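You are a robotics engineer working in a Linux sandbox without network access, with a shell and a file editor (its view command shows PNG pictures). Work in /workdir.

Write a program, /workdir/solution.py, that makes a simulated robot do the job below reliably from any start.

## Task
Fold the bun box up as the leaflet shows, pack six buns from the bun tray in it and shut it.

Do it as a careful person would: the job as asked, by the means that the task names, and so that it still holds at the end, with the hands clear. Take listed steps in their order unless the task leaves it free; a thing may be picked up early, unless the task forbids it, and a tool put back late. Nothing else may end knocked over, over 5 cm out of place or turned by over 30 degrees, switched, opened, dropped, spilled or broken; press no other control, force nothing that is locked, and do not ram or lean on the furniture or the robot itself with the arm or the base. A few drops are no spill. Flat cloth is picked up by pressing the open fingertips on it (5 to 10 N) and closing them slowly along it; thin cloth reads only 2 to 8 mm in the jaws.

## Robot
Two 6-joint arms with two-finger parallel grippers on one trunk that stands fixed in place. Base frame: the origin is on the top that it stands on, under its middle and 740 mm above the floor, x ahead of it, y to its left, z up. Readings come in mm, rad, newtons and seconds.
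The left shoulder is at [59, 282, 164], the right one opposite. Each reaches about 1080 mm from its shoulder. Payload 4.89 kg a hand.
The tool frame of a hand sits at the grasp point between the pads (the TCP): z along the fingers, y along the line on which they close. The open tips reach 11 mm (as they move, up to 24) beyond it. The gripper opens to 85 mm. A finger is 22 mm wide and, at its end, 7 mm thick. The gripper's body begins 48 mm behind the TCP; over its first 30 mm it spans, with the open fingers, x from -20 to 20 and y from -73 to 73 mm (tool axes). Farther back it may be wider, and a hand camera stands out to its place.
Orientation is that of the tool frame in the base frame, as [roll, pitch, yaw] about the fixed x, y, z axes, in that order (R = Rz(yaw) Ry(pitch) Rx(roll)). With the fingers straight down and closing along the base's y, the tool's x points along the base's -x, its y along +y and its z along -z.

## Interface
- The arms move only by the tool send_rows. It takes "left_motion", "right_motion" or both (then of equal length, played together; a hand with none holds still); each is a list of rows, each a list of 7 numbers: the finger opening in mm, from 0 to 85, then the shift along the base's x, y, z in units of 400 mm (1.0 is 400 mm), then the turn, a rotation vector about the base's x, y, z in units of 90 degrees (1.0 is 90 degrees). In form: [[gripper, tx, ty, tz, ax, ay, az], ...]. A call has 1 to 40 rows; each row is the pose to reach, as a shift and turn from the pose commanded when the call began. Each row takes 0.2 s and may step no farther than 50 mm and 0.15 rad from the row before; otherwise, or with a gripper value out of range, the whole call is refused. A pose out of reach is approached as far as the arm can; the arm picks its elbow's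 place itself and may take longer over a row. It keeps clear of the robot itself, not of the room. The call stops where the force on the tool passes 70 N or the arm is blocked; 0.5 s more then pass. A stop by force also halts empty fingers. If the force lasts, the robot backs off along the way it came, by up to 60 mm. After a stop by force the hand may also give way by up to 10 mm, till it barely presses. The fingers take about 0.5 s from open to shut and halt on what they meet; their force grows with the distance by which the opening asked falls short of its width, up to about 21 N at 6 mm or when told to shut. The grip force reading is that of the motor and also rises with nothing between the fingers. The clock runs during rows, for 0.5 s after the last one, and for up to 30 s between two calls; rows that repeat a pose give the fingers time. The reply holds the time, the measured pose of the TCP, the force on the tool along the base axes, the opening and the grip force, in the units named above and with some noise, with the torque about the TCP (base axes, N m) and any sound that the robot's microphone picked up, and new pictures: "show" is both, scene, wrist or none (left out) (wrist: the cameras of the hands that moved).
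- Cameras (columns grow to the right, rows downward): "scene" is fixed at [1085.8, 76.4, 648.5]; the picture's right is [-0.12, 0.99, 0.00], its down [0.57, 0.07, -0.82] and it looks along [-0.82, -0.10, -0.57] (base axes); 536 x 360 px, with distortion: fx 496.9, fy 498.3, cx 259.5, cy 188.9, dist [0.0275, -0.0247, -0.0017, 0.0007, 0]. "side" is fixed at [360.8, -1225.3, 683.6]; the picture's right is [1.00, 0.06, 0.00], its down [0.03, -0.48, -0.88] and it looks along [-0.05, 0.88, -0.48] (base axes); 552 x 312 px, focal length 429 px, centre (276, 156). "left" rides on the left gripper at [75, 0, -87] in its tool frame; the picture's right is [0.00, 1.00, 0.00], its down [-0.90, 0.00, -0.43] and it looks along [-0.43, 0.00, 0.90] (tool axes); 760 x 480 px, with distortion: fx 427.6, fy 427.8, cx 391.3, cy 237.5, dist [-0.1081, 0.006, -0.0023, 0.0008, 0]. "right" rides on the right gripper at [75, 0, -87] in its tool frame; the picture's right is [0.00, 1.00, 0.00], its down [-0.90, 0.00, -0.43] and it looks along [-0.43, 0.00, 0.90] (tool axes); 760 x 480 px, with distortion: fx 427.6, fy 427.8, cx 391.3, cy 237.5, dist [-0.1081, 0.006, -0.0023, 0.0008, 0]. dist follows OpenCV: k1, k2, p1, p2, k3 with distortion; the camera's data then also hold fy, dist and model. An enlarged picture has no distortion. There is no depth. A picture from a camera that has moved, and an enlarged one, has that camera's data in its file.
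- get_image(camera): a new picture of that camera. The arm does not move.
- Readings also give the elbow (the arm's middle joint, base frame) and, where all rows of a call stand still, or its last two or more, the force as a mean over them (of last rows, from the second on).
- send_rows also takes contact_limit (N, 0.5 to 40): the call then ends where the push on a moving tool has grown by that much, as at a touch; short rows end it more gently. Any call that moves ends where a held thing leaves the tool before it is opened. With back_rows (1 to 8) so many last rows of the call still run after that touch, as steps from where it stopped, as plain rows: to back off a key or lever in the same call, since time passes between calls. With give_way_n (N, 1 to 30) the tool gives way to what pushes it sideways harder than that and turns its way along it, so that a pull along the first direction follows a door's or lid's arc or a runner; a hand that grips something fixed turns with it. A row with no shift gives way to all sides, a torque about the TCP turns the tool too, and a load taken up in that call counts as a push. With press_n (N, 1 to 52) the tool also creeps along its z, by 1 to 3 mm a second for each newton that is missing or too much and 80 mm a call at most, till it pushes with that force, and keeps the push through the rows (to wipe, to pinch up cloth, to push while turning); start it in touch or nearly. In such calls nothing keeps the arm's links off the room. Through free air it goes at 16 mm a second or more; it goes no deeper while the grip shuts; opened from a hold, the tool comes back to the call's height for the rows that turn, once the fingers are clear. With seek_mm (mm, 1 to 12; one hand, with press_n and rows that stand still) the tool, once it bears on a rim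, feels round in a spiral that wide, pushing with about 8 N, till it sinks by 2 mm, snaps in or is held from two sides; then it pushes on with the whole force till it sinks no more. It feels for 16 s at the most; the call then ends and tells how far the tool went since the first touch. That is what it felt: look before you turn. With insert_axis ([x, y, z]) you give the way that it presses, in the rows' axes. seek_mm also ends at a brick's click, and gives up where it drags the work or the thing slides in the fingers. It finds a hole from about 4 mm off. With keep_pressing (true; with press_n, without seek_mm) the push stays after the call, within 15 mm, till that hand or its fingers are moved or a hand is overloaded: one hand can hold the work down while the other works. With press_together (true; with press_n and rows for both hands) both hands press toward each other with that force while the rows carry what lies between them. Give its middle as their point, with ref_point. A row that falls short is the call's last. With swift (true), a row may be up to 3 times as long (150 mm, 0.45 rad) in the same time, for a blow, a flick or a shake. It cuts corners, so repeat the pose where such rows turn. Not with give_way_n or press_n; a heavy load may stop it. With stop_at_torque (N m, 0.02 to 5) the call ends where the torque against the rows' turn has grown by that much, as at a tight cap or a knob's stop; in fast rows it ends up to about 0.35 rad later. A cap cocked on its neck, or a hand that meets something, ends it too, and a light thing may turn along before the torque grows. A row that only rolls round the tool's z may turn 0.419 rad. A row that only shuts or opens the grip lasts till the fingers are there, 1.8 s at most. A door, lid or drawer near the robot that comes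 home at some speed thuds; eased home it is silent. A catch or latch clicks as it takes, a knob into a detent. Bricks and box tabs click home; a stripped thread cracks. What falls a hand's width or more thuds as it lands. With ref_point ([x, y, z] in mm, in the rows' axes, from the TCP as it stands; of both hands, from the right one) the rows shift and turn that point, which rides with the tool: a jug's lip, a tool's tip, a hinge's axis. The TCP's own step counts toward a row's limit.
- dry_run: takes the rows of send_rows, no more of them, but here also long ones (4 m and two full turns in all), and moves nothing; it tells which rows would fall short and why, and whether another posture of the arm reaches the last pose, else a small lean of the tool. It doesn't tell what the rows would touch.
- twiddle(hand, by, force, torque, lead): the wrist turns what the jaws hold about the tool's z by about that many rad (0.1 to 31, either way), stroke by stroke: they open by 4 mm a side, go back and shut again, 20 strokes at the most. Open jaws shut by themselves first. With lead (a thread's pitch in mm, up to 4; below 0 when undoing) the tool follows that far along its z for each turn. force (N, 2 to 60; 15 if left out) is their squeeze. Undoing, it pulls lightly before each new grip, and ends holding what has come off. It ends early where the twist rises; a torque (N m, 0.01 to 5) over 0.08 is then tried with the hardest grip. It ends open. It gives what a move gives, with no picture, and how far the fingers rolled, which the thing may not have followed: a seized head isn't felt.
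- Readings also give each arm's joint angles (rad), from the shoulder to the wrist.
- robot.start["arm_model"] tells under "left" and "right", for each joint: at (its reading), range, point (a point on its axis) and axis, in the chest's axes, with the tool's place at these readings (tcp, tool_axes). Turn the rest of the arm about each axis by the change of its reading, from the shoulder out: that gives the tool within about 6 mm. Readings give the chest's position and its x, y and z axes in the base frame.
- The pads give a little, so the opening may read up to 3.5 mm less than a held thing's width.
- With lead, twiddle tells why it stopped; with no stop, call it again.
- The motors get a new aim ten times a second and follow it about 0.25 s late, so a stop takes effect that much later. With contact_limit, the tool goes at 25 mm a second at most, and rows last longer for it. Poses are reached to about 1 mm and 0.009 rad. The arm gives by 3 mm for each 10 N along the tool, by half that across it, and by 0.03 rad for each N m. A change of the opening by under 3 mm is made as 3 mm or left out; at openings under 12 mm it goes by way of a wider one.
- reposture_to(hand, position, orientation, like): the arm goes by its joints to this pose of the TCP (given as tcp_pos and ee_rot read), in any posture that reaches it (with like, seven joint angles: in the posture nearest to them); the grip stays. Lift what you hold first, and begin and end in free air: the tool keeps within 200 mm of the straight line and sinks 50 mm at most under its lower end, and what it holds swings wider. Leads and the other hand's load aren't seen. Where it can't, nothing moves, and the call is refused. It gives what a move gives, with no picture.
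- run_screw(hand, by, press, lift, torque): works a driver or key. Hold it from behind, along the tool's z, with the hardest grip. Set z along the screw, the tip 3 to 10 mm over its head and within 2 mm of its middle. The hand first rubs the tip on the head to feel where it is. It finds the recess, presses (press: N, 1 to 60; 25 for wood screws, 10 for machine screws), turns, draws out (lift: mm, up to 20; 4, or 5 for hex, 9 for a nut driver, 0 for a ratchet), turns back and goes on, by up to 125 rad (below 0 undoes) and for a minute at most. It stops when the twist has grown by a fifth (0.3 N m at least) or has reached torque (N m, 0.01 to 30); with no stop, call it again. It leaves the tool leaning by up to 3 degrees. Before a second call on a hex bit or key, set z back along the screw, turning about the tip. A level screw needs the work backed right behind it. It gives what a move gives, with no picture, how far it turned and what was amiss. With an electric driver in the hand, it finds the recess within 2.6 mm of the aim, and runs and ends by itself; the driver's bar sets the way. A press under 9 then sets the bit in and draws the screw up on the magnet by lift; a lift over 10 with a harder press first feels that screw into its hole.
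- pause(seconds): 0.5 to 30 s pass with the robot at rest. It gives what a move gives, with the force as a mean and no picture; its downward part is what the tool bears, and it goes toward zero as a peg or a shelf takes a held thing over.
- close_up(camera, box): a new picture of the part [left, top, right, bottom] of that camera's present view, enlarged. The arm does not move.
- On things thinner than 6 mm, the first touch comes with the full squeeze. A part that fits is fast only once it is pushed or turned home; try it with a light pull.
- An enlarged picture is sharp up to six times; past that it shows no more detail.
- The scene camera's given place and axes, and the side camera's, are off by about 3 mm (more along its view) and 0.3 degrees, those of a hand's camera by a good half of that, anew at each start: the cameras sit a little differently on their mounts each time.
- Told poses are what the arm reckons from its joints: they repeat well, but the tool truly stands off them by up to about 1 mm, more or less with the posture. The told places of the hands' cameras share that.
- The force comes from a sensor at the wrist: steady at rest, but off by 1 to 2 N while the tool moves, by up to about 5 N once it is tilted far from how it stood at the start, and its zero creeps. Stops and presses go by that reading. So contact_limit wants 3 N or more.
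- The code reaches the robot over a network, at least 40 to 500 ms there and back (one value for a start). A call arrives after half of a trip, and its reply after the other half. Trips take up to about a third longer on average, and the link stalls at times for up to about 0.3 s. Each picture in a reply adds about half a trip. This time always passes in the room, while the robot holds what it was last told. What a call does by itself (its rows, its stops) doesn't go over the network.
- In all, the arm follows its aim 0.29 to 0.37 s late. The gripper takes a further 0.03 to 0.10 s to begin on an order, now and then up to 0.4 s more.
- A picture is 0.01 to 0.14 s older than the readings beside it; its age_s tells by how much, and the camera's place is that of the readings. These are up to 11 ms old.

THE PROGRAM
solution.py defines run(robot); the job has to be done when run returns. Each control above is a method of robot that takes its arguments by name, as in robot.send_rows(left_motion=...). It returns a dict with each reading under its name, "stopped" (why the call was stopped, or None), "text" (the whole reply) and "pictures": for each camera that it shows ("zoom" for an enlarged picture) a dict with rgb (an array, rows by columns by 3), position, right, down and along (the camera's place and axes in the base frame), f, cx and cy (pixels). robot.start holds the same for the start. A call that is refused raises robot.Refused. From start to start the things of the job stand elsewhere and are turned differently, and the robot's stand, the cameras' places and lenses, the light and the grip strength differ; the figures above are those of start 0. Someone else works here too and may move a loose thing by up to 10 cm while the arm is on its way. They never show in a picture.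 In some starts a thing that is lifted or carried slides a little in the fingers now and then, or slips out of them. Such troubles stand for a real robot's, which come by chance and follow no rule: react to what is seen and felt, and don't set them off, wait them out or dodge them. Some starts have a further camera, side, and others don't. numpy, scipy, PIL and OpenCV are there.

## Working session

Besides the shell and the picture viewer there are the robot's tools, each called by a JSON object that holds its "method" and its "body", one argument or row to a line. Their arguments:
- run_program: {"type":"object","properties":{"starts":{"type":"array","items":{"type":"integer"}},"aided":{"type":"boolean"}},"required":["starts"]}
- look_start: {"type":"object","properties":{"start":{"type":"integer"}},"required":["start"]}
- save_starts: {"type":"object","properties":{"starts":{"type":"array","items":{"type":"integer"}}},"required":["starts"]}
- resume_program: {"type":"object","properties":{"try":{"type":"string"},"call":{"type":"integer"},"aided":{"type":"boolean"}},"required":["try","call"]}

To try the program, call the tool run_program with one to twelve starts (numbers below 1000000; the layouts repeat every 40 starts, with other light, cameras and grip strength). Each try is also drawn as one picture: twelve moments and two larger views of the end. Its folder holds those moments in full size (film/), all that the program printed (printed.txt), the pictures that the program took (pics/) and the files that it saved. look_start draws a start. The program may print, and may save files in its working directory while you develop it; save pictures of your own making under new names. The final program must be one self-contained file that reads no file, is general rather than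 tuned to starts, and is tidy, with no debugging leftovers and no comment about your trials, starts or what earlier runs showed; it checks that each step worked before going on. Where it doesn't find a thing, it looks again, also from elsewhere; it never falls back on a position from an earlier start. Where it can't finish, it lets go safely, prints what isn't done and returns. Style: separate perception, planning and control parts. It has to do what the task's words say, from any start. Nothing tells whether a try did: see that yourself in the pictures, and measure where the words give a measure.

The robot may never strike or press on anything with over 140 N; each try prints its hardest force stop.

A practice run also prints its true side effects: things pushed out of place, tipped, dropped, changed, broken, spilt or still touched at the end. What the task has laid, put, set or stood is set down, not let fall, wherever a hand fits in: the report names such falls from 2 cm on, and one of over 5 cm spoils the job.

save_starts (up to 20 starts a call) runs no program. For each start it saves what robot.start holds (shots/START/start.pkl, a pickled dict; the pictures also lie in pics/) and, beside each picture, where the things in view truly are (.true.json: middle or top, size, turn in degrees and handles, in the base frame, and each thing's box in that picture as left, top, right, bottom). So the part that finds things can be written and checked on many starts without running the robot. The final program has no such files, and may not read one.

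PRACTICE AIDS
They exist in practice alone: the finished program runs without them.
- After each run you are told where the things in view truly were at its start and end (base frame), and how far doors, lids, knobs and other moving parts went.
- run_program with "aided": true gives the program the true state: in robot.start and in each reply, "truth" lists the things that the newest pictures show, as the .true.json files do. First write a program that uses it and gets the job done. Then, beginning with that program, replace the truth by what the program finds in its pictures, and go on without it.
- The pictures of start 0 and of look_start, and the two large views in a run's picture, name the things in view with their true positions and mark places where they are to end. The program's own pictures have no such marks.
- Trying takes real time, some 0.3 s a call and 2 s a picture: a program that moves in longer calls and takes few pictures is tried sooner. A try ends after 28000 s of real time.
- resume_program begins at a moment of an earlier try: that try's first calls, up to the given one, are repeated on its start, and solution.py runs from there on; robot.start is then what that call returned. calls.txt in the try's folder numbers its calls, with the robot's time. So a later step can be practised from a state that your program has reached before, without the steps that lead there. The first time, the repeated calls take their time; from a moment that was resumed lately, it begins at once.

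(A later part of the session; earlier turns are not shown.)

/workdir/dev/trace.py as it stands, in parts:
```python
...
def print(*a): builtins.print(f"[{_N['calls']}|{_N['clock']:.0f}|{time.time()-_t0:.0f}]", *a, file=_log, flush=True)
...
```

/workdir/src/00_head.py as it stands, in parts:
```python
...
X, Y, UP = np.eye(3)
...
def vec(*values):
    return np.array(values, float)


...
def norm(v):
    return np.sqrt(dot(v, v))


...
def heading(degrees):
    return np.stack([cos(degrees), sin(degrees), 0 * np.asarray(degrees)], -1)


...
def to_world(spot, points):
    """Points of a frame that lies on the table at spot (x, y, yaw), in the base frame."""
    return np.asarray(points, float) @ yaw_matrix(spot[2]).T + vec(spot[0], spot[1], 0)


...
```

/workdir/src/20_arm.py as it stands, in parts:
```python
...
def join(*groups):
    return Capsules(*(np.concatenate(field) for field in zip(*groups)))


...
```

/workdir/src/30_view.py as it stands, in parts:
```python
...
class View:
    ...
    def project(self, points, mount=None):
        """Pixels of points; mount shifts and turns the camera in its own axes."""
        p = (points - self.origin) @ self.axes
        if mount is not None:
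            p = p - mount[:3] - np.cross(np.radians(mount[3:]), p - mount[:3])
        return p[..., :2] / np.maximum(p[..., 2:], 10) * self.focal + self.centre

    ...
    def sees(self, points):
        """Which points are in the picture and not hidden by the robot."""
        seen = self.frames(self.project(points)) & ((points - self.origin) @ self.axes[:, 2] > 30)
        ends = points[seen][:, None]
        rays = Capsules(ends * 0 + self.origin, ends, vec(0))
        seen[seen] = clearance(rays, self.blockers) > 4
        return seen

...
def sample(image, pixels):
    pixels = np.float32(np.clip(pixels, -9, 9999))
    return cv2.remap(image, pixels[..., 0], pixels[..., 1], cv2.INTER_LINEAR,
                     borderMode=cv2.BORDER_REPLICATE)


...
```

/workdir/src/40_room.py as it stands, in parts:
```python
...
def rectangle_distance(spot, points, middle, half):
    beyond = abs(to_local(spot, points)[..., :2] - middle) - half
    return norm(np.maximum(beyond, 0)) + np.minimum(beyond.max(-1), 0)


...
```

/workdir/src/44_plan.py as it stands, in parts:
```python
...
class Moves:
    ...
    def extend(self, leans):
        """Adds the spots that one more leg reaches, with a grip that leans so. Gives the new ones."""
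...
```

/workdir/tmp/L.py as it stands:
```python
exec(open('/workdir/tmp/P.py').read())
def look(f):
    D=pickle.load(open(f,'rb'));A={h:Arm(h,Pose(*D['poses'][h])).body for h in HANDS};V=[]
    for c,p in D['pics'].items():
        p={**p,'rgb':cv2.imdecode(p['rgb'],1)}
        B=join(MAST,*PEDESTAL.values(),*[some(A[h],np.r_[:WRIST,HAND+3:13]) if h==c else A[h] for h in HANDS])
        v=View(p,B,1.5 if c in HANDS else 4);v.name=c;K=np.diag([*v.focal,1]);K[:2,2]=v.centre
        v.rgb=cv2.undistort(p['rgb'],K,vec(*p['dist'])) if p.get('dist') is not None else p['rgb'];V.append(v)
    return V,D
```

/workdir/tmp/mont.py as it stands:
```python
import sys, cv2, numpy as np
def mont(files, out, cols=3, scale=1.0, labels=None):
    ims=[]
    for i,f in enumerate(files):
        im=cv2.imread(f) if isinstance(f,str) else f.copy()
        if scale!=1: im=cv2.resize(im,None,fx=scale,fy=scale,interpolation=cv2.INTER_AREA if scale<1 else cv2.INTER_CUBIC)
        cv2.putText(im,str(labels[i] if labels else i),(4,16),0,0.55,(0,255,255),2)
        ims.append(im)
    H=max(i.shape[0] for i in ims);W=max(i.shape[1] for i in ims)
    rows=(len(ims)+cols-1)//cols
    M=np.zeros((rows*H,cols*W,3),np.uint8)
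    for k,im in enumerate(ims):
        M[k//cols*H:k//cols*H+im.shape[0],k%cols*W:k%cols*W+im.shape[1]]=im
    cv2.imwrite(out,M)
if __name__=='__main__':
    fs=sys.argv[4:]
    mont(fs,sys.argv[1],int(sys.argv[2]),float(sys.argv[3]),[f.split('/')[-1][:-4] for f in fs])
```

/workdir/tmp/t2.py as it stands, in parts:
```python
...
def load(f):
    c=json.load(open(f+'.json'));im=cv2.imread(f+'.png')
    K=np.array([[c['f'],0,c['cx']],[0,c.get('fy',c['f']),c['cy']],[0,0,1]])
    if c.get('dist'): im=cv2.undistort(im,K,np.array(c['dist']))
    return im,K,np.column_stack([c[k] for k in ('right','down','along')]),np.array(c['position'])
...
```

```bash
cd /workdir; cat tmp/lf.txt | awk '{printf "%s | ", $0} NR%2==0{print ""}' | tr -s ' '; cat > tmp/t6.py <<'E'
exec(open('/workdir/tmp/L.py').read())
from mont import mont
ims=[]
for run,call in (('053_start2',331),('053_start10',426),('053_start10',513)):
    fs=sorted(glob.glob(f'/workdir/runs/{run}/look*.pkl'));f=min(fs,key=lambda f:abs(pickle.load(open(f,'rb'))['call']-call))
    V,D=look(f);print(f,D['call'],[v.name for v in V],D['filled']);v=V[0]
    ims+=[v.rgb[:,:,::-1],cv2.applyColorMap(np.uint8(np.clip(v.brown/3,0,1)*255),cv2.COLORMAP_JET)]
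mont(ims,'/workdir/tmp/v.png',2,.7)
E
python3 tmp/t6.py
```

```text
0 -89.9 104.3 51.4 0.54 2 # [-86.9 92.8 45.5] | 1 -105.8 118.3 48.6 0.54 2 # [-105.3 105.5 44.5] | 
2 -88.2 -41.5 85.6 0.45 2 # [-83.2 -50. 83. ] | 3 -192.1 176.3 48.5 0.57 2 # [-189.3 173.3 46.5] | 
4 -155.6 119.3 62.0 0.57 2 # [-151.2 130. 62. ] | 5 -191.6 147.8 41.5 0.54 2 # [-197.1 138.6 39.5] | 
6 -92.9 29.6 94.1 0.48 2 # [-93.4 31.6 94.5] | 7 -129.6 109.7 34.5 0.54 2 # [-139. 103.3 34.5] | 
8 -122.8 -94.8 83.6 0.5 2 # [-124.3 -106.8 84. ] | 9 -193.8 169.3 42.9 0.45 2 # [-231.7 180.1 49.5] | 
10 -172.7 77.9 56.9 0.6 2 # [-176.1 77.6 54.5] | 11 -173.6 119.2 45.9 0.5 2 # [-175.6 122.7 48.5] | 
12 -173.6 120.2 46.8 0.56 2 # [-177.7 112.4 45.5] | 13 -195.8 -8.3 42.4 0.56 2 # [-198.7 -21.7 42. ] | 
14 -172.6 34.1 36.0 0.51 2 # [-184.3 34.8 40.5] | 15 -250.8 71.2 29.2 0.52 2 # [-266.2 66.8 30.5] | 
16 -184.2 175.5 42.4 0.59 2 # [-177.2 169. 42. ] | 17 -133.8 -60.3 82.4 0.46 2 # [-128.8 -73.8 79. ] | 
18 -101.9 -3.0 91.9 0.35 2 # [-100.7 -26.2 80.5] | 19 -170.4 130.4 52.0 0.46 2 # [-173.1 139. 54.5] | 
20 -257.7 -43.6 37.0 0.56 2 # [-269.2 -47.1 37. ] | 21 -158.1 88.7 66.8 0.56 2 # [-154.9 83.9 65.5] | 
22 -92.8 81.5 92.0 0.49 2 # [-82.8 83.3 89.5] | 23 -111.5 131.4 64.6 0.48 2 # [-114.8 139.6 66. ] | 
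24 -106.5 100.9 37.9 0.56 2 # [-120. 95.9 39.5] | 25 511.4 -59.8 -51.6 0.56 2 # [503.8 -63.6 -54. ] | 
26 -223.0 4.8 34.6 0.53 2 # [-245.9 1.9 35. ] | 27 -196.7 122.7 55.4 0.56 2 # [-190.4 126.2 55.5] | 
28 -168.8 64.2 41.8 0.52 2 # [-188.3 57.7 43. ] | 29 -70.9 -36.4 90.4 0.36 2 # [-67.6 -29.1 96.5] | 
30 -161.9 103.3 64.1 0.49 2 # [-158.4 99.8 64.5] | 31 -180.8 171.9 52.8 0.49 2 # [-178.8 178.9 54. ] | 
32 -184.1 179.8 57.0 0.58 2 # [-185. 173. 57.] | 33 -170.2 100.9 59.8 0.53 2 # [-179.8 84.7 56. ] | 
34 -175.6 160.5 54.1 0.44 2 # [-185.1 146. 55. ] | 35 -120.3 -163.8 81.1 0.49 2 # [-130. -169.5 86.5] | 
36 -181.3 -148.1 95.6 0.52 2 # [-170.3 -173.6 88.5] | 37 437.7 72.1 -90.4 0.48 2 # [434.2 58.1 -93. ] | 
38 -118.3 122.8 44.6 0.57 2 # [-123.3 107.6 40.5] | 39 -199.9 130.9 53.5 0.5 2 # [-203.3 124.8 53.5] | 
/workdir/runs/053_start2/look041.pkl 331 ['right', 'left', 'scene'] {0, 1, 2, 3}
/workdir/runs/053_start10/look051.pkl 425 ['left', 'right', 'scene'] {0, 1}
/workdir/runs/053_start10/look063.pkl 512 ['left', 'right', 'scene'] {0, 1, 2, 3}
```

View /workdir/tmp/v.png

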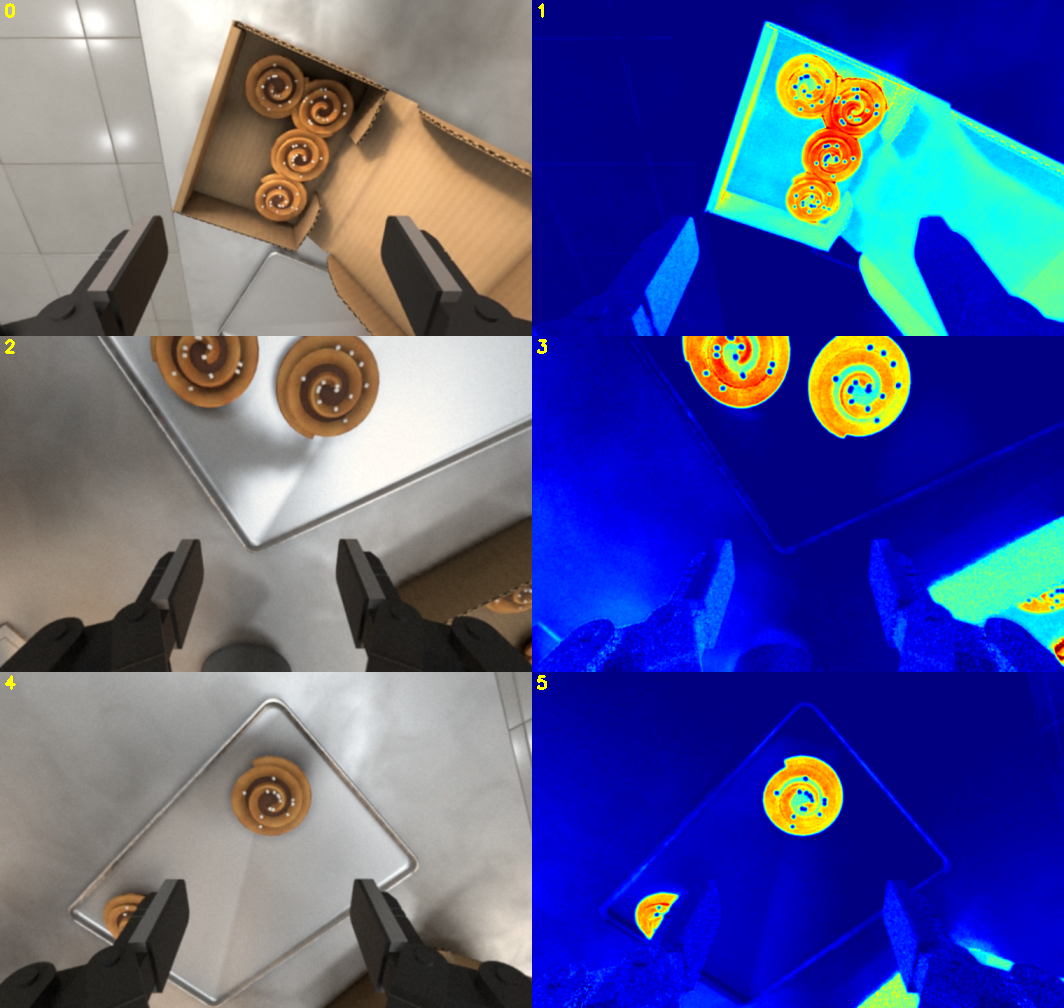

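```bash
cd /workdir; ./lg 053_start10 383 462 'PLAN|Trying|BUNS|take_bun|ease|grip|lift|set_bun|travel' | sed 's/the commanded pose is now the measured one//' | cut -c1-200 | head -75
```

```text
383 PLAN bun left cost 51 lean 0 None [] 0s
384 travel l 13 [-249.7 29.7 124.8] F [0.2,-0.3,-0.1] g 70.3 0.0 
385 travel r 26 [38.9 -325. 329.6] F [-0.1,0.0,-0.4] g 0.0 26.6 
386 BUNS 4 of 6 [([296.0,42.0],2.9),([222.0,86.0],3.5),([420.0,68.0],4.9),([342.0,108.0],12.3)]
387 lower l 6 [-243.2 21.3 56.8] F [0.0,-0.7,0.3] g 70.3 0.1 
388 ease_down l 13 [-242.9 21.9 32.] F [-0.4,0.0,0.5] g 70.3 0.1 
389 grip l 3 [-243.2 22. 32.5] F [-0.1,-0.2,0.7] g 46.8 2.1 r3: the held thing left the tool 
390 grip l 1 [-243.1 22. 32.5] F [-0.2,-0.2,0.4] g 46.8 1.9 
391 lift l 4 [-243.1 22. 100.4] F [-0.6,-0.6,-0.7] g 46.8 1.9 
392 travel l 17 [-58.2 31.5 104.3] F [-1.0,-0.1,-0.4] g 46.8 1.3 
396 lower l 5 [-57.8 32.3 42.9] F [-0.3,-0.6,-0.4] g 46.8 1.8 
397 ease_down l 13 [-58. 31.7 32.4] F [-0.5,-1.0,0.2] g 46.8 1.9 
398 grip l 3 [-58. 31.7 32.3] F [-0.4,-0.7,0.1] g 57.6 0.0 
399 lift l 5 [-58.1 31.8 129.9] F [-0.2,-0.4,0.2] g 57.6 0.0 
399 PLAN bun left cost 52 lean 0 None [] 0s
400 travel l 40 [-287.7 177.3 205.6] F [-0.8,-0.9,0.7] g 70.3 0.0 
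401 travel l 15 [-233.9 113.8 125.2] F [0.1,-0.1,0.9] g 70.3 0.1 
402 BUNS 4 of 6 [([374.0,-0.0],3.8),([344.0,122.0],3.8),([414.0,72.0],9.5),([270.0,158.0],7.5)]
403 lower l 6 [-232. 106.8 56.5] F [-0.3,-0.9,0.4] g 70.3 0.0 
404 ease_down l 13 [-231.1 107.4 32.] F [-0.3,-0.5,0.3] g 70.3 0.1 
405 grip l 3 [-231.3 107.4 32.5] F [-0.3,-0.4,0.9] g 46.8 2.1 r3: the held thing left the tool 
406 grip l 1 [-231.2 107.5 32.5] F [-0.3,0.0,1.1] g 46.3 1.7 
407 lift l 4 [-231.4 107.2 99.5] F [-0.1,-0.4,-0.2] g 46.3 2.2 
408 travel l 16 [58. 32. 105.7] F [-0.1,-0.3,0.3] g 46.3 0.9 
412 lower l 5 [57.4 32.5 42.1] F [-0.7,-0.3,0.3] g 46.3 1.4 
413 ease_down l 12 [58.1 31.6 32.3] F [-0.3,-0.4,0.1] g 46.3 1.9 
414 grip l 3 [58.1 31.5 32.2] F [-0.2,-0.5,0.3] g 57.1 0.0 
415 lift l 5 [58.3 31.5 129.9] F [-0.8,-0.1,-0.1] g 57.1 0.0 
415 PLAN bun left cost 52 lean 0 None [] 0s
416 travel l 16 [-260.3 -66.8 125.1] F [-0.2,-0.8,0.2] g 70.3 0.0 
417 BUNS 2 of 6 [([218.0,92.0],4.3),([258.0,162.0],13.3)]
418 lower l 6 [-258. -71.6 56.6] F [-0.2,-0.1,0.3] g 70.3 0.0 
419 ease_down l 13 [-257.9 -71.9 32.3] F [-0.1,-0.5,0.0] g 70.3 0.1 
420 grip l 3 [-257.9 -72.1 32.1] F [-0.1,-0.8,0.3] g 46.3 0.1 
420 Trying again: the jaws did not get the bun.
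421 grip l 3 [-257.8 -72. 32.1] F [-0.2,-0.8,0.3] g 58.3 0.0 
422 lift l 5 [-257.7 -72.3 129.8] F [-0.5,-0.1,-0.4] g 58.3 0.0 
426 travel r 12 [35.3 -27.7 240.1] F [-0.8,0.2,0.0] g 85.2 0.2 
429 BUNS 4 of 18 [([194.0,-238.0],2.1),([188.0,-66.0],83.9),([230.0,-136.0],11.1),([228.0,-264.0],40.5)]
430 travel l 7 [-334.3 38.4 240.3] F [-0.9,-0.4,-0.2] g 85.2 0.0 
433 BUNS 4 of 18 [([266.0,168.0],3.8),([284.0,92.0],4.5),([420.0,72.0],3.5),([344.0,122.0],3.8)]
433 BUNS 6 of 18 [([272.0,174.0],7.9),([422.0,74.0],2.5),([288.0,96.0],3.8),([348.0,126.0],6.7),([-102.0,204.0],374.4),([-214.0,180.0],483.7)]
433 PLAN bun left cost 52 lean 0 None [] 0s
434 travel l 6 [-283.9 -9.7 125.] F [0.4,-0.2,0.5] g 70.3 0.1 
435 travel r 12 [42.1 -326.5 329.9] F [0.4,0.0,-0.1] g 85.2 0.1 
436 BUNS 3 of 6 [([266.0,168.0],3.8),([284.0,92.0],4.5),([332.0,114.0],14.6)]
437 lower l 6 [-283.3 -10.6 56.4] F [0.0,-1.0,0.7] g 70.3 0.0 
438 ease_down l 13 [-283.7 -9.8 32.7] F [-0.2,-0.4,0.1] g 70.3 0.0 
439 grip l 3 [-283.8 -9.8 33.2] F [-0.2,-0.4,1.9] g 47.3 1.8 
440 lift l 4 [-283.8 -10. 100.1] F [-1.0,-0.5,-0.1] g 46.8 1.6 
441 travel l 17 [-56.8 -9.7 104.6] F [0.0,0.0,0.4] g 46.8 1.8 r14: the held thing left the tool 
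442 travel l 15 [-283.8 -10.3 104.6] F [-0.8,-0.3,0.0] g 46.8 1.1 
443 lower l 5 [-283.6 -9.9 42.7] F [-0.4,-0.6,0.1] g 46.8 1.4 
444 ease_down l 13 [-283.7 -9.9 33.7] F [0.3,-0.9,1.7] g 47.3 2.1 
445 grip l 3 [-283.6 -10.1 32.6] F [-0.1,-0.4,0.1] g 56.9 0.1 
446 lift l 5 [-283.7 -10.5 130.2] F [-0.2,-0.6,-0.2] g 56.9 0.0 
446 Trying again: the left hand: r14: the held thing left the tool; .
447 grip l 3 [-283.7 -10.5 130.5] F [-0.7,-0.7,-0.3] g 68.9 0.1 
448 lift l 3 [-283.8 -10.7 160.2] F [-0.7,-0.2,-0.2] g 68.9 0.0 
452 travel r 12 [35.3 -27.6 240.2] F [-0.7,0.3,-0.1] g 85.2 0.1 
455 BUNS 4 of 18 [([228.0,-262.0],38.7),([230.0,-136.0],11.1),([192.0,-66.0],82.1),([192.0,-238.0],4.7)]
456 travel l 5 [-334.4 40.6 240.4] F [-0.3,-0.4,0.1] g 84.7 0.1 
459 BUNS 4 of 18 [([266.0,168.0],3.8),([420.0,72.0],3.5),([282.0,96.0],5.7),([344.0,122.0],3.8)]
459 BUNS 6 of 18 [([272.0,174.0],7.9),([284.0,98.0],5.1),([422.0,74.0],2.5),([348.0,126.0],6.7),([-102.0,204.0],374.4),([-214.0,180.0],483.7)]
459 PLAN bun left cost 51 lean 0 None [] 0s
460 travel l 6 [-286.5 -13.1 124.6] F [-0.2,-0.7,0.1] g 70.1 0.0 
461 travel r 12 [41.1 -325.1 330.] F [0.1,0.3,-0.4] g 85.2 0.1 
462 BUNS 4 of 6 [([266.0,164.0],3.8),([284.0,96.0],2.9),([410.0,68.0],13.0),([342.0,116.0],5.1)]
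```

```bash
cd /workdir; python3 - <<'E'
import pickle,numpy as np
W=pickle.load(open('tmp/worlds.pkl','rb'))
for l in open('tmp/lf.txt'):
    v=l.split();W[int(v[0])]['leaflet']=np.array([float(x) for x in v[1:4]])
W[9]['leaflet']=np.array([-178.,171,43])
pickle.dump(W,open('tmp/worlds.pkl','wb'))
E
cat > tmp/t7.py <<'E'
exec(open('/workdir/tmp/L.py').read())
np.set_printoptions(precision=2)
for run in ('053_start2','053_start10','049_start22','053_start13','053_start0','053_start5','053_start9','053_start12','053_start18'):
    S={}
    fs=sorted(glob.glob(f'/workdir/runs/{run}/look*.pkl'))
    for f in fs[:4]+fs[4::2]:
        V,D=look(f);buns=[vec(*t['centre']) for t in D['truth'] if t['name']=='bun']
        for v in V:
            if v.name=='scene': continue
            for b in buns:
                P=b*(1,1,0)+(np.array([r*heading(np.arange(0,360,20)) for r in (15,18,21)]).reshape(-1,3))+(b[2]+4)*UP
                if v.sees(P).all() and v.origin[2]<500 and norm(v.origin[:2]-b[:2])<170:
                    inb=D['spot'] is not None and rectangle_distance(D['spot'],b,0,(95,70))<0
                    S.setdefault((v.name,'in' if inb else 'tray'),[]).append(np.median(sample(v.brown,v.project(P)[None])))
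            if D['spot'] is not None and 'inner' in D['folds'] and norm(v.origin[:2]-D['spot'][:2])<120:
                for name,Q in (('floor',[(x,y,20) for x in range(-85,86,10) for y in range(-55,60,10)]),):
                    P=to_world(D['spot'],Q);P=P[v.sees(P)];P=P[[all(norm(p[:2]-b[:2])>33 for b in buns) for p in P]] if len(P) else P
                    if len(P)>20: S.setdefault((v.name,name),[]).extend(np.percentile(sample(v.brown,v.project(P)[None]),(50,75,90)))
    print(run,{' '.join(k):np.percentile(x,(0,50,100)).round(2).tolist() for k,x in sorted(S.items())})
E
python3 tmp/t7.py
```

```text
053_start2 {'left in': [1.92, 2.21, 2.55], 'left tray': [1.98, 2.09, 2.23], 'right floor': [1.03, 1.11, 1.27], 'right in': [1.9, 2.17, 2.38]}
053_start10 {'left floor': [0.86, 1.34, 2.13], 'left in': [1.78, 2.0, 2.14], 'left tray': [1.8, 2.02, 2.44], 'right floor': [0.92, 1.08, 1.61], 'right in': [1.81, 2.12, 2.44], 'right tray': [1.91, 1.91, 1.91]}
049_start22 {'left floor': [1.2, 1.23, 1.27], 'left in': [1.18, 1.35, 2.12], 'left tray': [2.03, 2.06, 2.11]}
053_start13 {'left tray': [1.85, 1.97, 2.08]}
053_start0 {'left tray': [2.0, 2.03, 2.09]}
053_start5 {'left tray': [1.76, 1.8, 1.86]}
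053_start9 {'left tray': [1.81, 1.92, 1.95], 'right tray': [2.0, 2.0, 2.0]}
053_start12 {'left tray': [1.96, 2.0, 2.02]}
053_start18 {'left tray': [1.81, 1.84, 2.06]}
```

```bash
cd /workdir; ./lg 053_start10 300 326 | cut -c1-215 | grep -v "travel"; grep -c . runs/053_start10/log.txt; grep -h "rather" runs/053_start{2,10,13}/log.txt | awk '{printf "%s ", $3}'; echo; grep -h " fit " runs/053_start{2,10,13}/log.txt | sed 's/.*share \([0-9.]*\) sd \([0-9.]*\) ERR \[\([^]]*\)\].*/\1 \2 \3/' | grep -v look | python3 -c "
import sys,numpy as np
A=np.array([[float(x) for x in l.split()] for l in sys.stdin]);g=A[A[:,0]>.45]
print(len(A),len(g),np.percentile(g[:,0],(0,10,50)),np.percentile(g[:,1],(50,90,100)),np.percentile(np.hypot(g[:,2],g[:,3]),(50,90,97,100)),np.percentile(abs(g[:,4]),(50,90,100)),g[:,2:].mean(0))"
```

```text
300 look36 fit [-15.3 -222.2 -66.8] share 0.96 sd 1.9 ERR [-2.3 0.8 0.2] tilt 0 0.3s {l side: 90.4,l fe: 89.6,l be: 86.9,wall top: 88.3,inner wall: 90.9,front wall: 89.4}
305 look37 fit [-14.2 -223.1 -67.] share 0.82 sd 2.3 ERR [-1.2 -0.1 0.] tilt 0 0.2s {r wing: 92.4,lid flap: 51.4,r be: 84.3,l be: 86.9,r side: 90.1}
306 lower r 6 [53.5 223.4 34.6] F [0.2,-0.3,0.1] g 0.0 26.6 
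307 press r 5 [53.1 223.4 26.1] F [-6.3,-2.7,28.3] g 0.0 23.1 
309 lower l 8 [-158.3 220. 29.4] F [0.1,-1.1,0.5] O[-6,-2,28] g 0.0 26.4 
310 feel_edge l 7 [-158.2 219.7 24.1] F [-0.5,-0.6,0.7] O[-6,-2,28] g 0.0 26.0 r7: TOUCH 
311 feel_edge l 11 [-155.7 220.1 24.2] F [0.0,-0.6,-0.1] O[-6,-2,28] g 0.0 26.6 r4: TOUCH 
312 bear_on_edge l 16 [-158.4 219.9 24.1] F [-0.6,-0.5,-0.2] O[-6,-2,28] g 0.0 26.1 
313 bear_on_edge l 5 [-152.8 219.9 24.] F [-0.6,-0.4,0.1] O[-5,-2,28] g 0.0 26.0 
314 swing l 28 [-75.6 219.5 43.2] F [-0.6,-0.9,0.3] O[-5,-2,28] g 0.0 25.9 
316 swing l 8 [-103.8 219.7 78.2] F [-0.9,-0.8,-0.4] O[-4,-2,28] g 0.0 26.3 
317 lift l 5 [-104. 219.7 174.6] F [-0.2,-0.6,-0.5] O[-5,-2,28] g 0.0 26.3 
318 lift r 5 [53.4 222.7 117.4] F [-0.1,-0.3,0.2] g 0.0 27.0 
321 look38 fit [-12.6 -222.8 -66.9] share 0.73 sd 2.4 ERR [0.4 0.2 0.1] tilt 0 0.2s {r wing: 92.3,lid flap: 51.4,r be: 84.2,l be: 86.8,r side: 90.1}
321 look38 fit [-14.1 -223.2 -67.] share 0.88 sd 2.1 ERR [-1.1 -0.2 -0.] tilt 0 0.2s {r wing: 92.3,lid flap: 51.4,r be: 84.2,l be: 86.8,r side: 90.1}
321 rather -0.52
321 Trying again: the left wing has not stayed.
322 lift l 3 [-104. 219.7 205.] F [0.1,-0.4,-0.5] g 0.0 26.7 
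323 lift r 3 [53.1 222.7 147.5] F [-0.3,0.0,-0.7] g 0.0 26.1 
326 look39 fit [-14. -223.4 -67.] share 0.87 sd 2.0 ERR [-1. -0.4 -0.] tilt 0 0.1s {r wing: 92.3,lid flap: 51.4,r be: 84.2,l be: 86.8,r side: 90.1}
326 PLAN left wing left cost 73 lean 0 (array([53.5,223.5,26.5]),12) [] 0s
655
0.71 0.93 0.95 0.98 0.97 0.93 1.00 0.98 0.93 0.97 0.85 0.85 0.58 0.87 0.95 0.95 0.92 1.00 0.68 0.95 -0.52 0.80 0.94 0.97 0.94 0.97 0.97 0.96 0.97 0.85 0.94 0.93 0.75 
198 197 [0.5   0.726 0.88 ] [2.  2.6 3.8] [1.52643375 3.02614008 3.91396935 8.24621125] [0.3 0.6 1.2] [-0.0680203   0.03147208  0.05939086]
```

```bash
cd /workdir; cat > tmp/t8.py <<'E'
import re,sys,glob,numpy as np
for d in sorted(glob.glob(f'runs/{sys.argv[1]}_*')):
    row=[];name=''
    for l in open(d+'/log.txt'):
        if 'PLAN' in l: name=re.search(r'PLAN (.*) (left|right) cost',l)[1]
        m=re.search(r'/(feel_edge|bear_on_edge) \w (\d+) \[([^]]*)\] F \[([^]]*)\](.*)',l)
        if m:
            p=np.array(m[3].split(),float);F=np.array(m[4].split(','),float);t=re.search(r'row (\d+)',m[5])
            row.append(f"{max(abs(p[0]) if 'w' in name else 0,abs(p[1]) if 'w' not in name else 0):.1f}/{p[2]:.1f} {np.hypot(*F[:2]):.0f},{F[2]:.0f}{'T'+t[1] if t else ''}")
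        elif row and re.search(r'/(swing|lock_front) ',l): print(d[-2:],name.ljust(10),' | '.join(row));row=[]
E
python3 tmp/t8.py 053
```

```text
10 right wall 168.2/24.1 0,0T7 | 163.4/24.1 1,-0T7 | 166.3/24.3 1,-0 | 163.3/24.4 9,0
10 left wall  168.6/24.1 1,1T7 | 164.4/24.1 2,0T6 | 167.2/24.5 1,0 | 163.7/24.1 8,0
10 front      194.8/24.2 0,0T8 | 186.7/24.5 2,-0T9 | 189.4/24.1 1,2 | 186.0/24.1 9,-0
10 flap       324.1/23.9 0,0T8 | 317.2/24.0 1,-1T8 | 319.8/24.1 1,-0 | 316.9/24.0 9,0
10 right wing 158.2/24.2 1,0T7 | 151.1/24.1 1,-0T7 | 153.9/24.2 1,1 | 150.9/24.1 8,0
10 left wing  158.2/24.1 1,1T7 | 155.7/24.2 1,-0T4 | 158.4/24.1 1,-0 | 152.8/24.0 1,0
10 left wing  157.5/24.0 1,0T8 | 150.6/24.1 1,0T8 | 153.8/24.0 0,1 | 150.2/24.1 9,2
13 right wall 168.3/23.4 1,-0T7 | 161.7/23.6 2,0T7 | 164.6/23.4 1,2 | 161.4/23.5 9,2
13 left wall  168.4/23.7 0,1T7 | 161.8/24.2 1,1T7 | 164.8/24.1 0,2 | 161.4/24.0 8,6
13 front      194.8/24.0 0,0T7 | 185.1/24.4 2,-0T9 | 188.5/23.9 0,1 | 184.7/23.9 10,1
13 right wing 158.1/23.4 1,-0T7 | 148.7/23.6 1,0T9 | 151.4/23.8 1,-0 | 148.2/23.5 8,-1
13 left wing  157.8/24.0 1,-0T7 | 148.6/23.8 1,-1T9 | 151.3/24.3 1,-1 | 148.0/24.0 10,0
13 flap       324.1/23.8 1,-0T7 | 317.3/24.0 1,-1T7 | 320.2/23.9 0,2 | 316.0/23.9 9,-1
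t2 left wall  168.4/23.8 1,0T7 | 162.4/24.2 1,0T7 | 165.2/24.1 1,3 | 162.1/24.0 10,2
t2 right wall 168.5/23.8 1,0T7 | 163.9/24.0 0,-0T6 | 166.8/23.9 0,-0 | 161.5/23.7 3,-0
t2 front      194.3/21.5 0,-0 | 185.6/21.8 1,1T9 | 185.2/22.4 8,0
t2 flap       324.0/23.9 1,0T7 | 315.3/24.2 0,1T8 | 318.0/24.0 1,2 | 314.5/24.1 7,1
t2 right wing 158.2/23.8 0,0T7 | 148.7/23.9 1,-1T9 | 151.7/23.8 1,0 | 148.8/23.8 8,0
t2 left wing  157.8/24.0 0,0T7 | 149.4/24.1 2,-1T9 | 152.3/24.1 0,1 | 149.1/24.0 10,3
```

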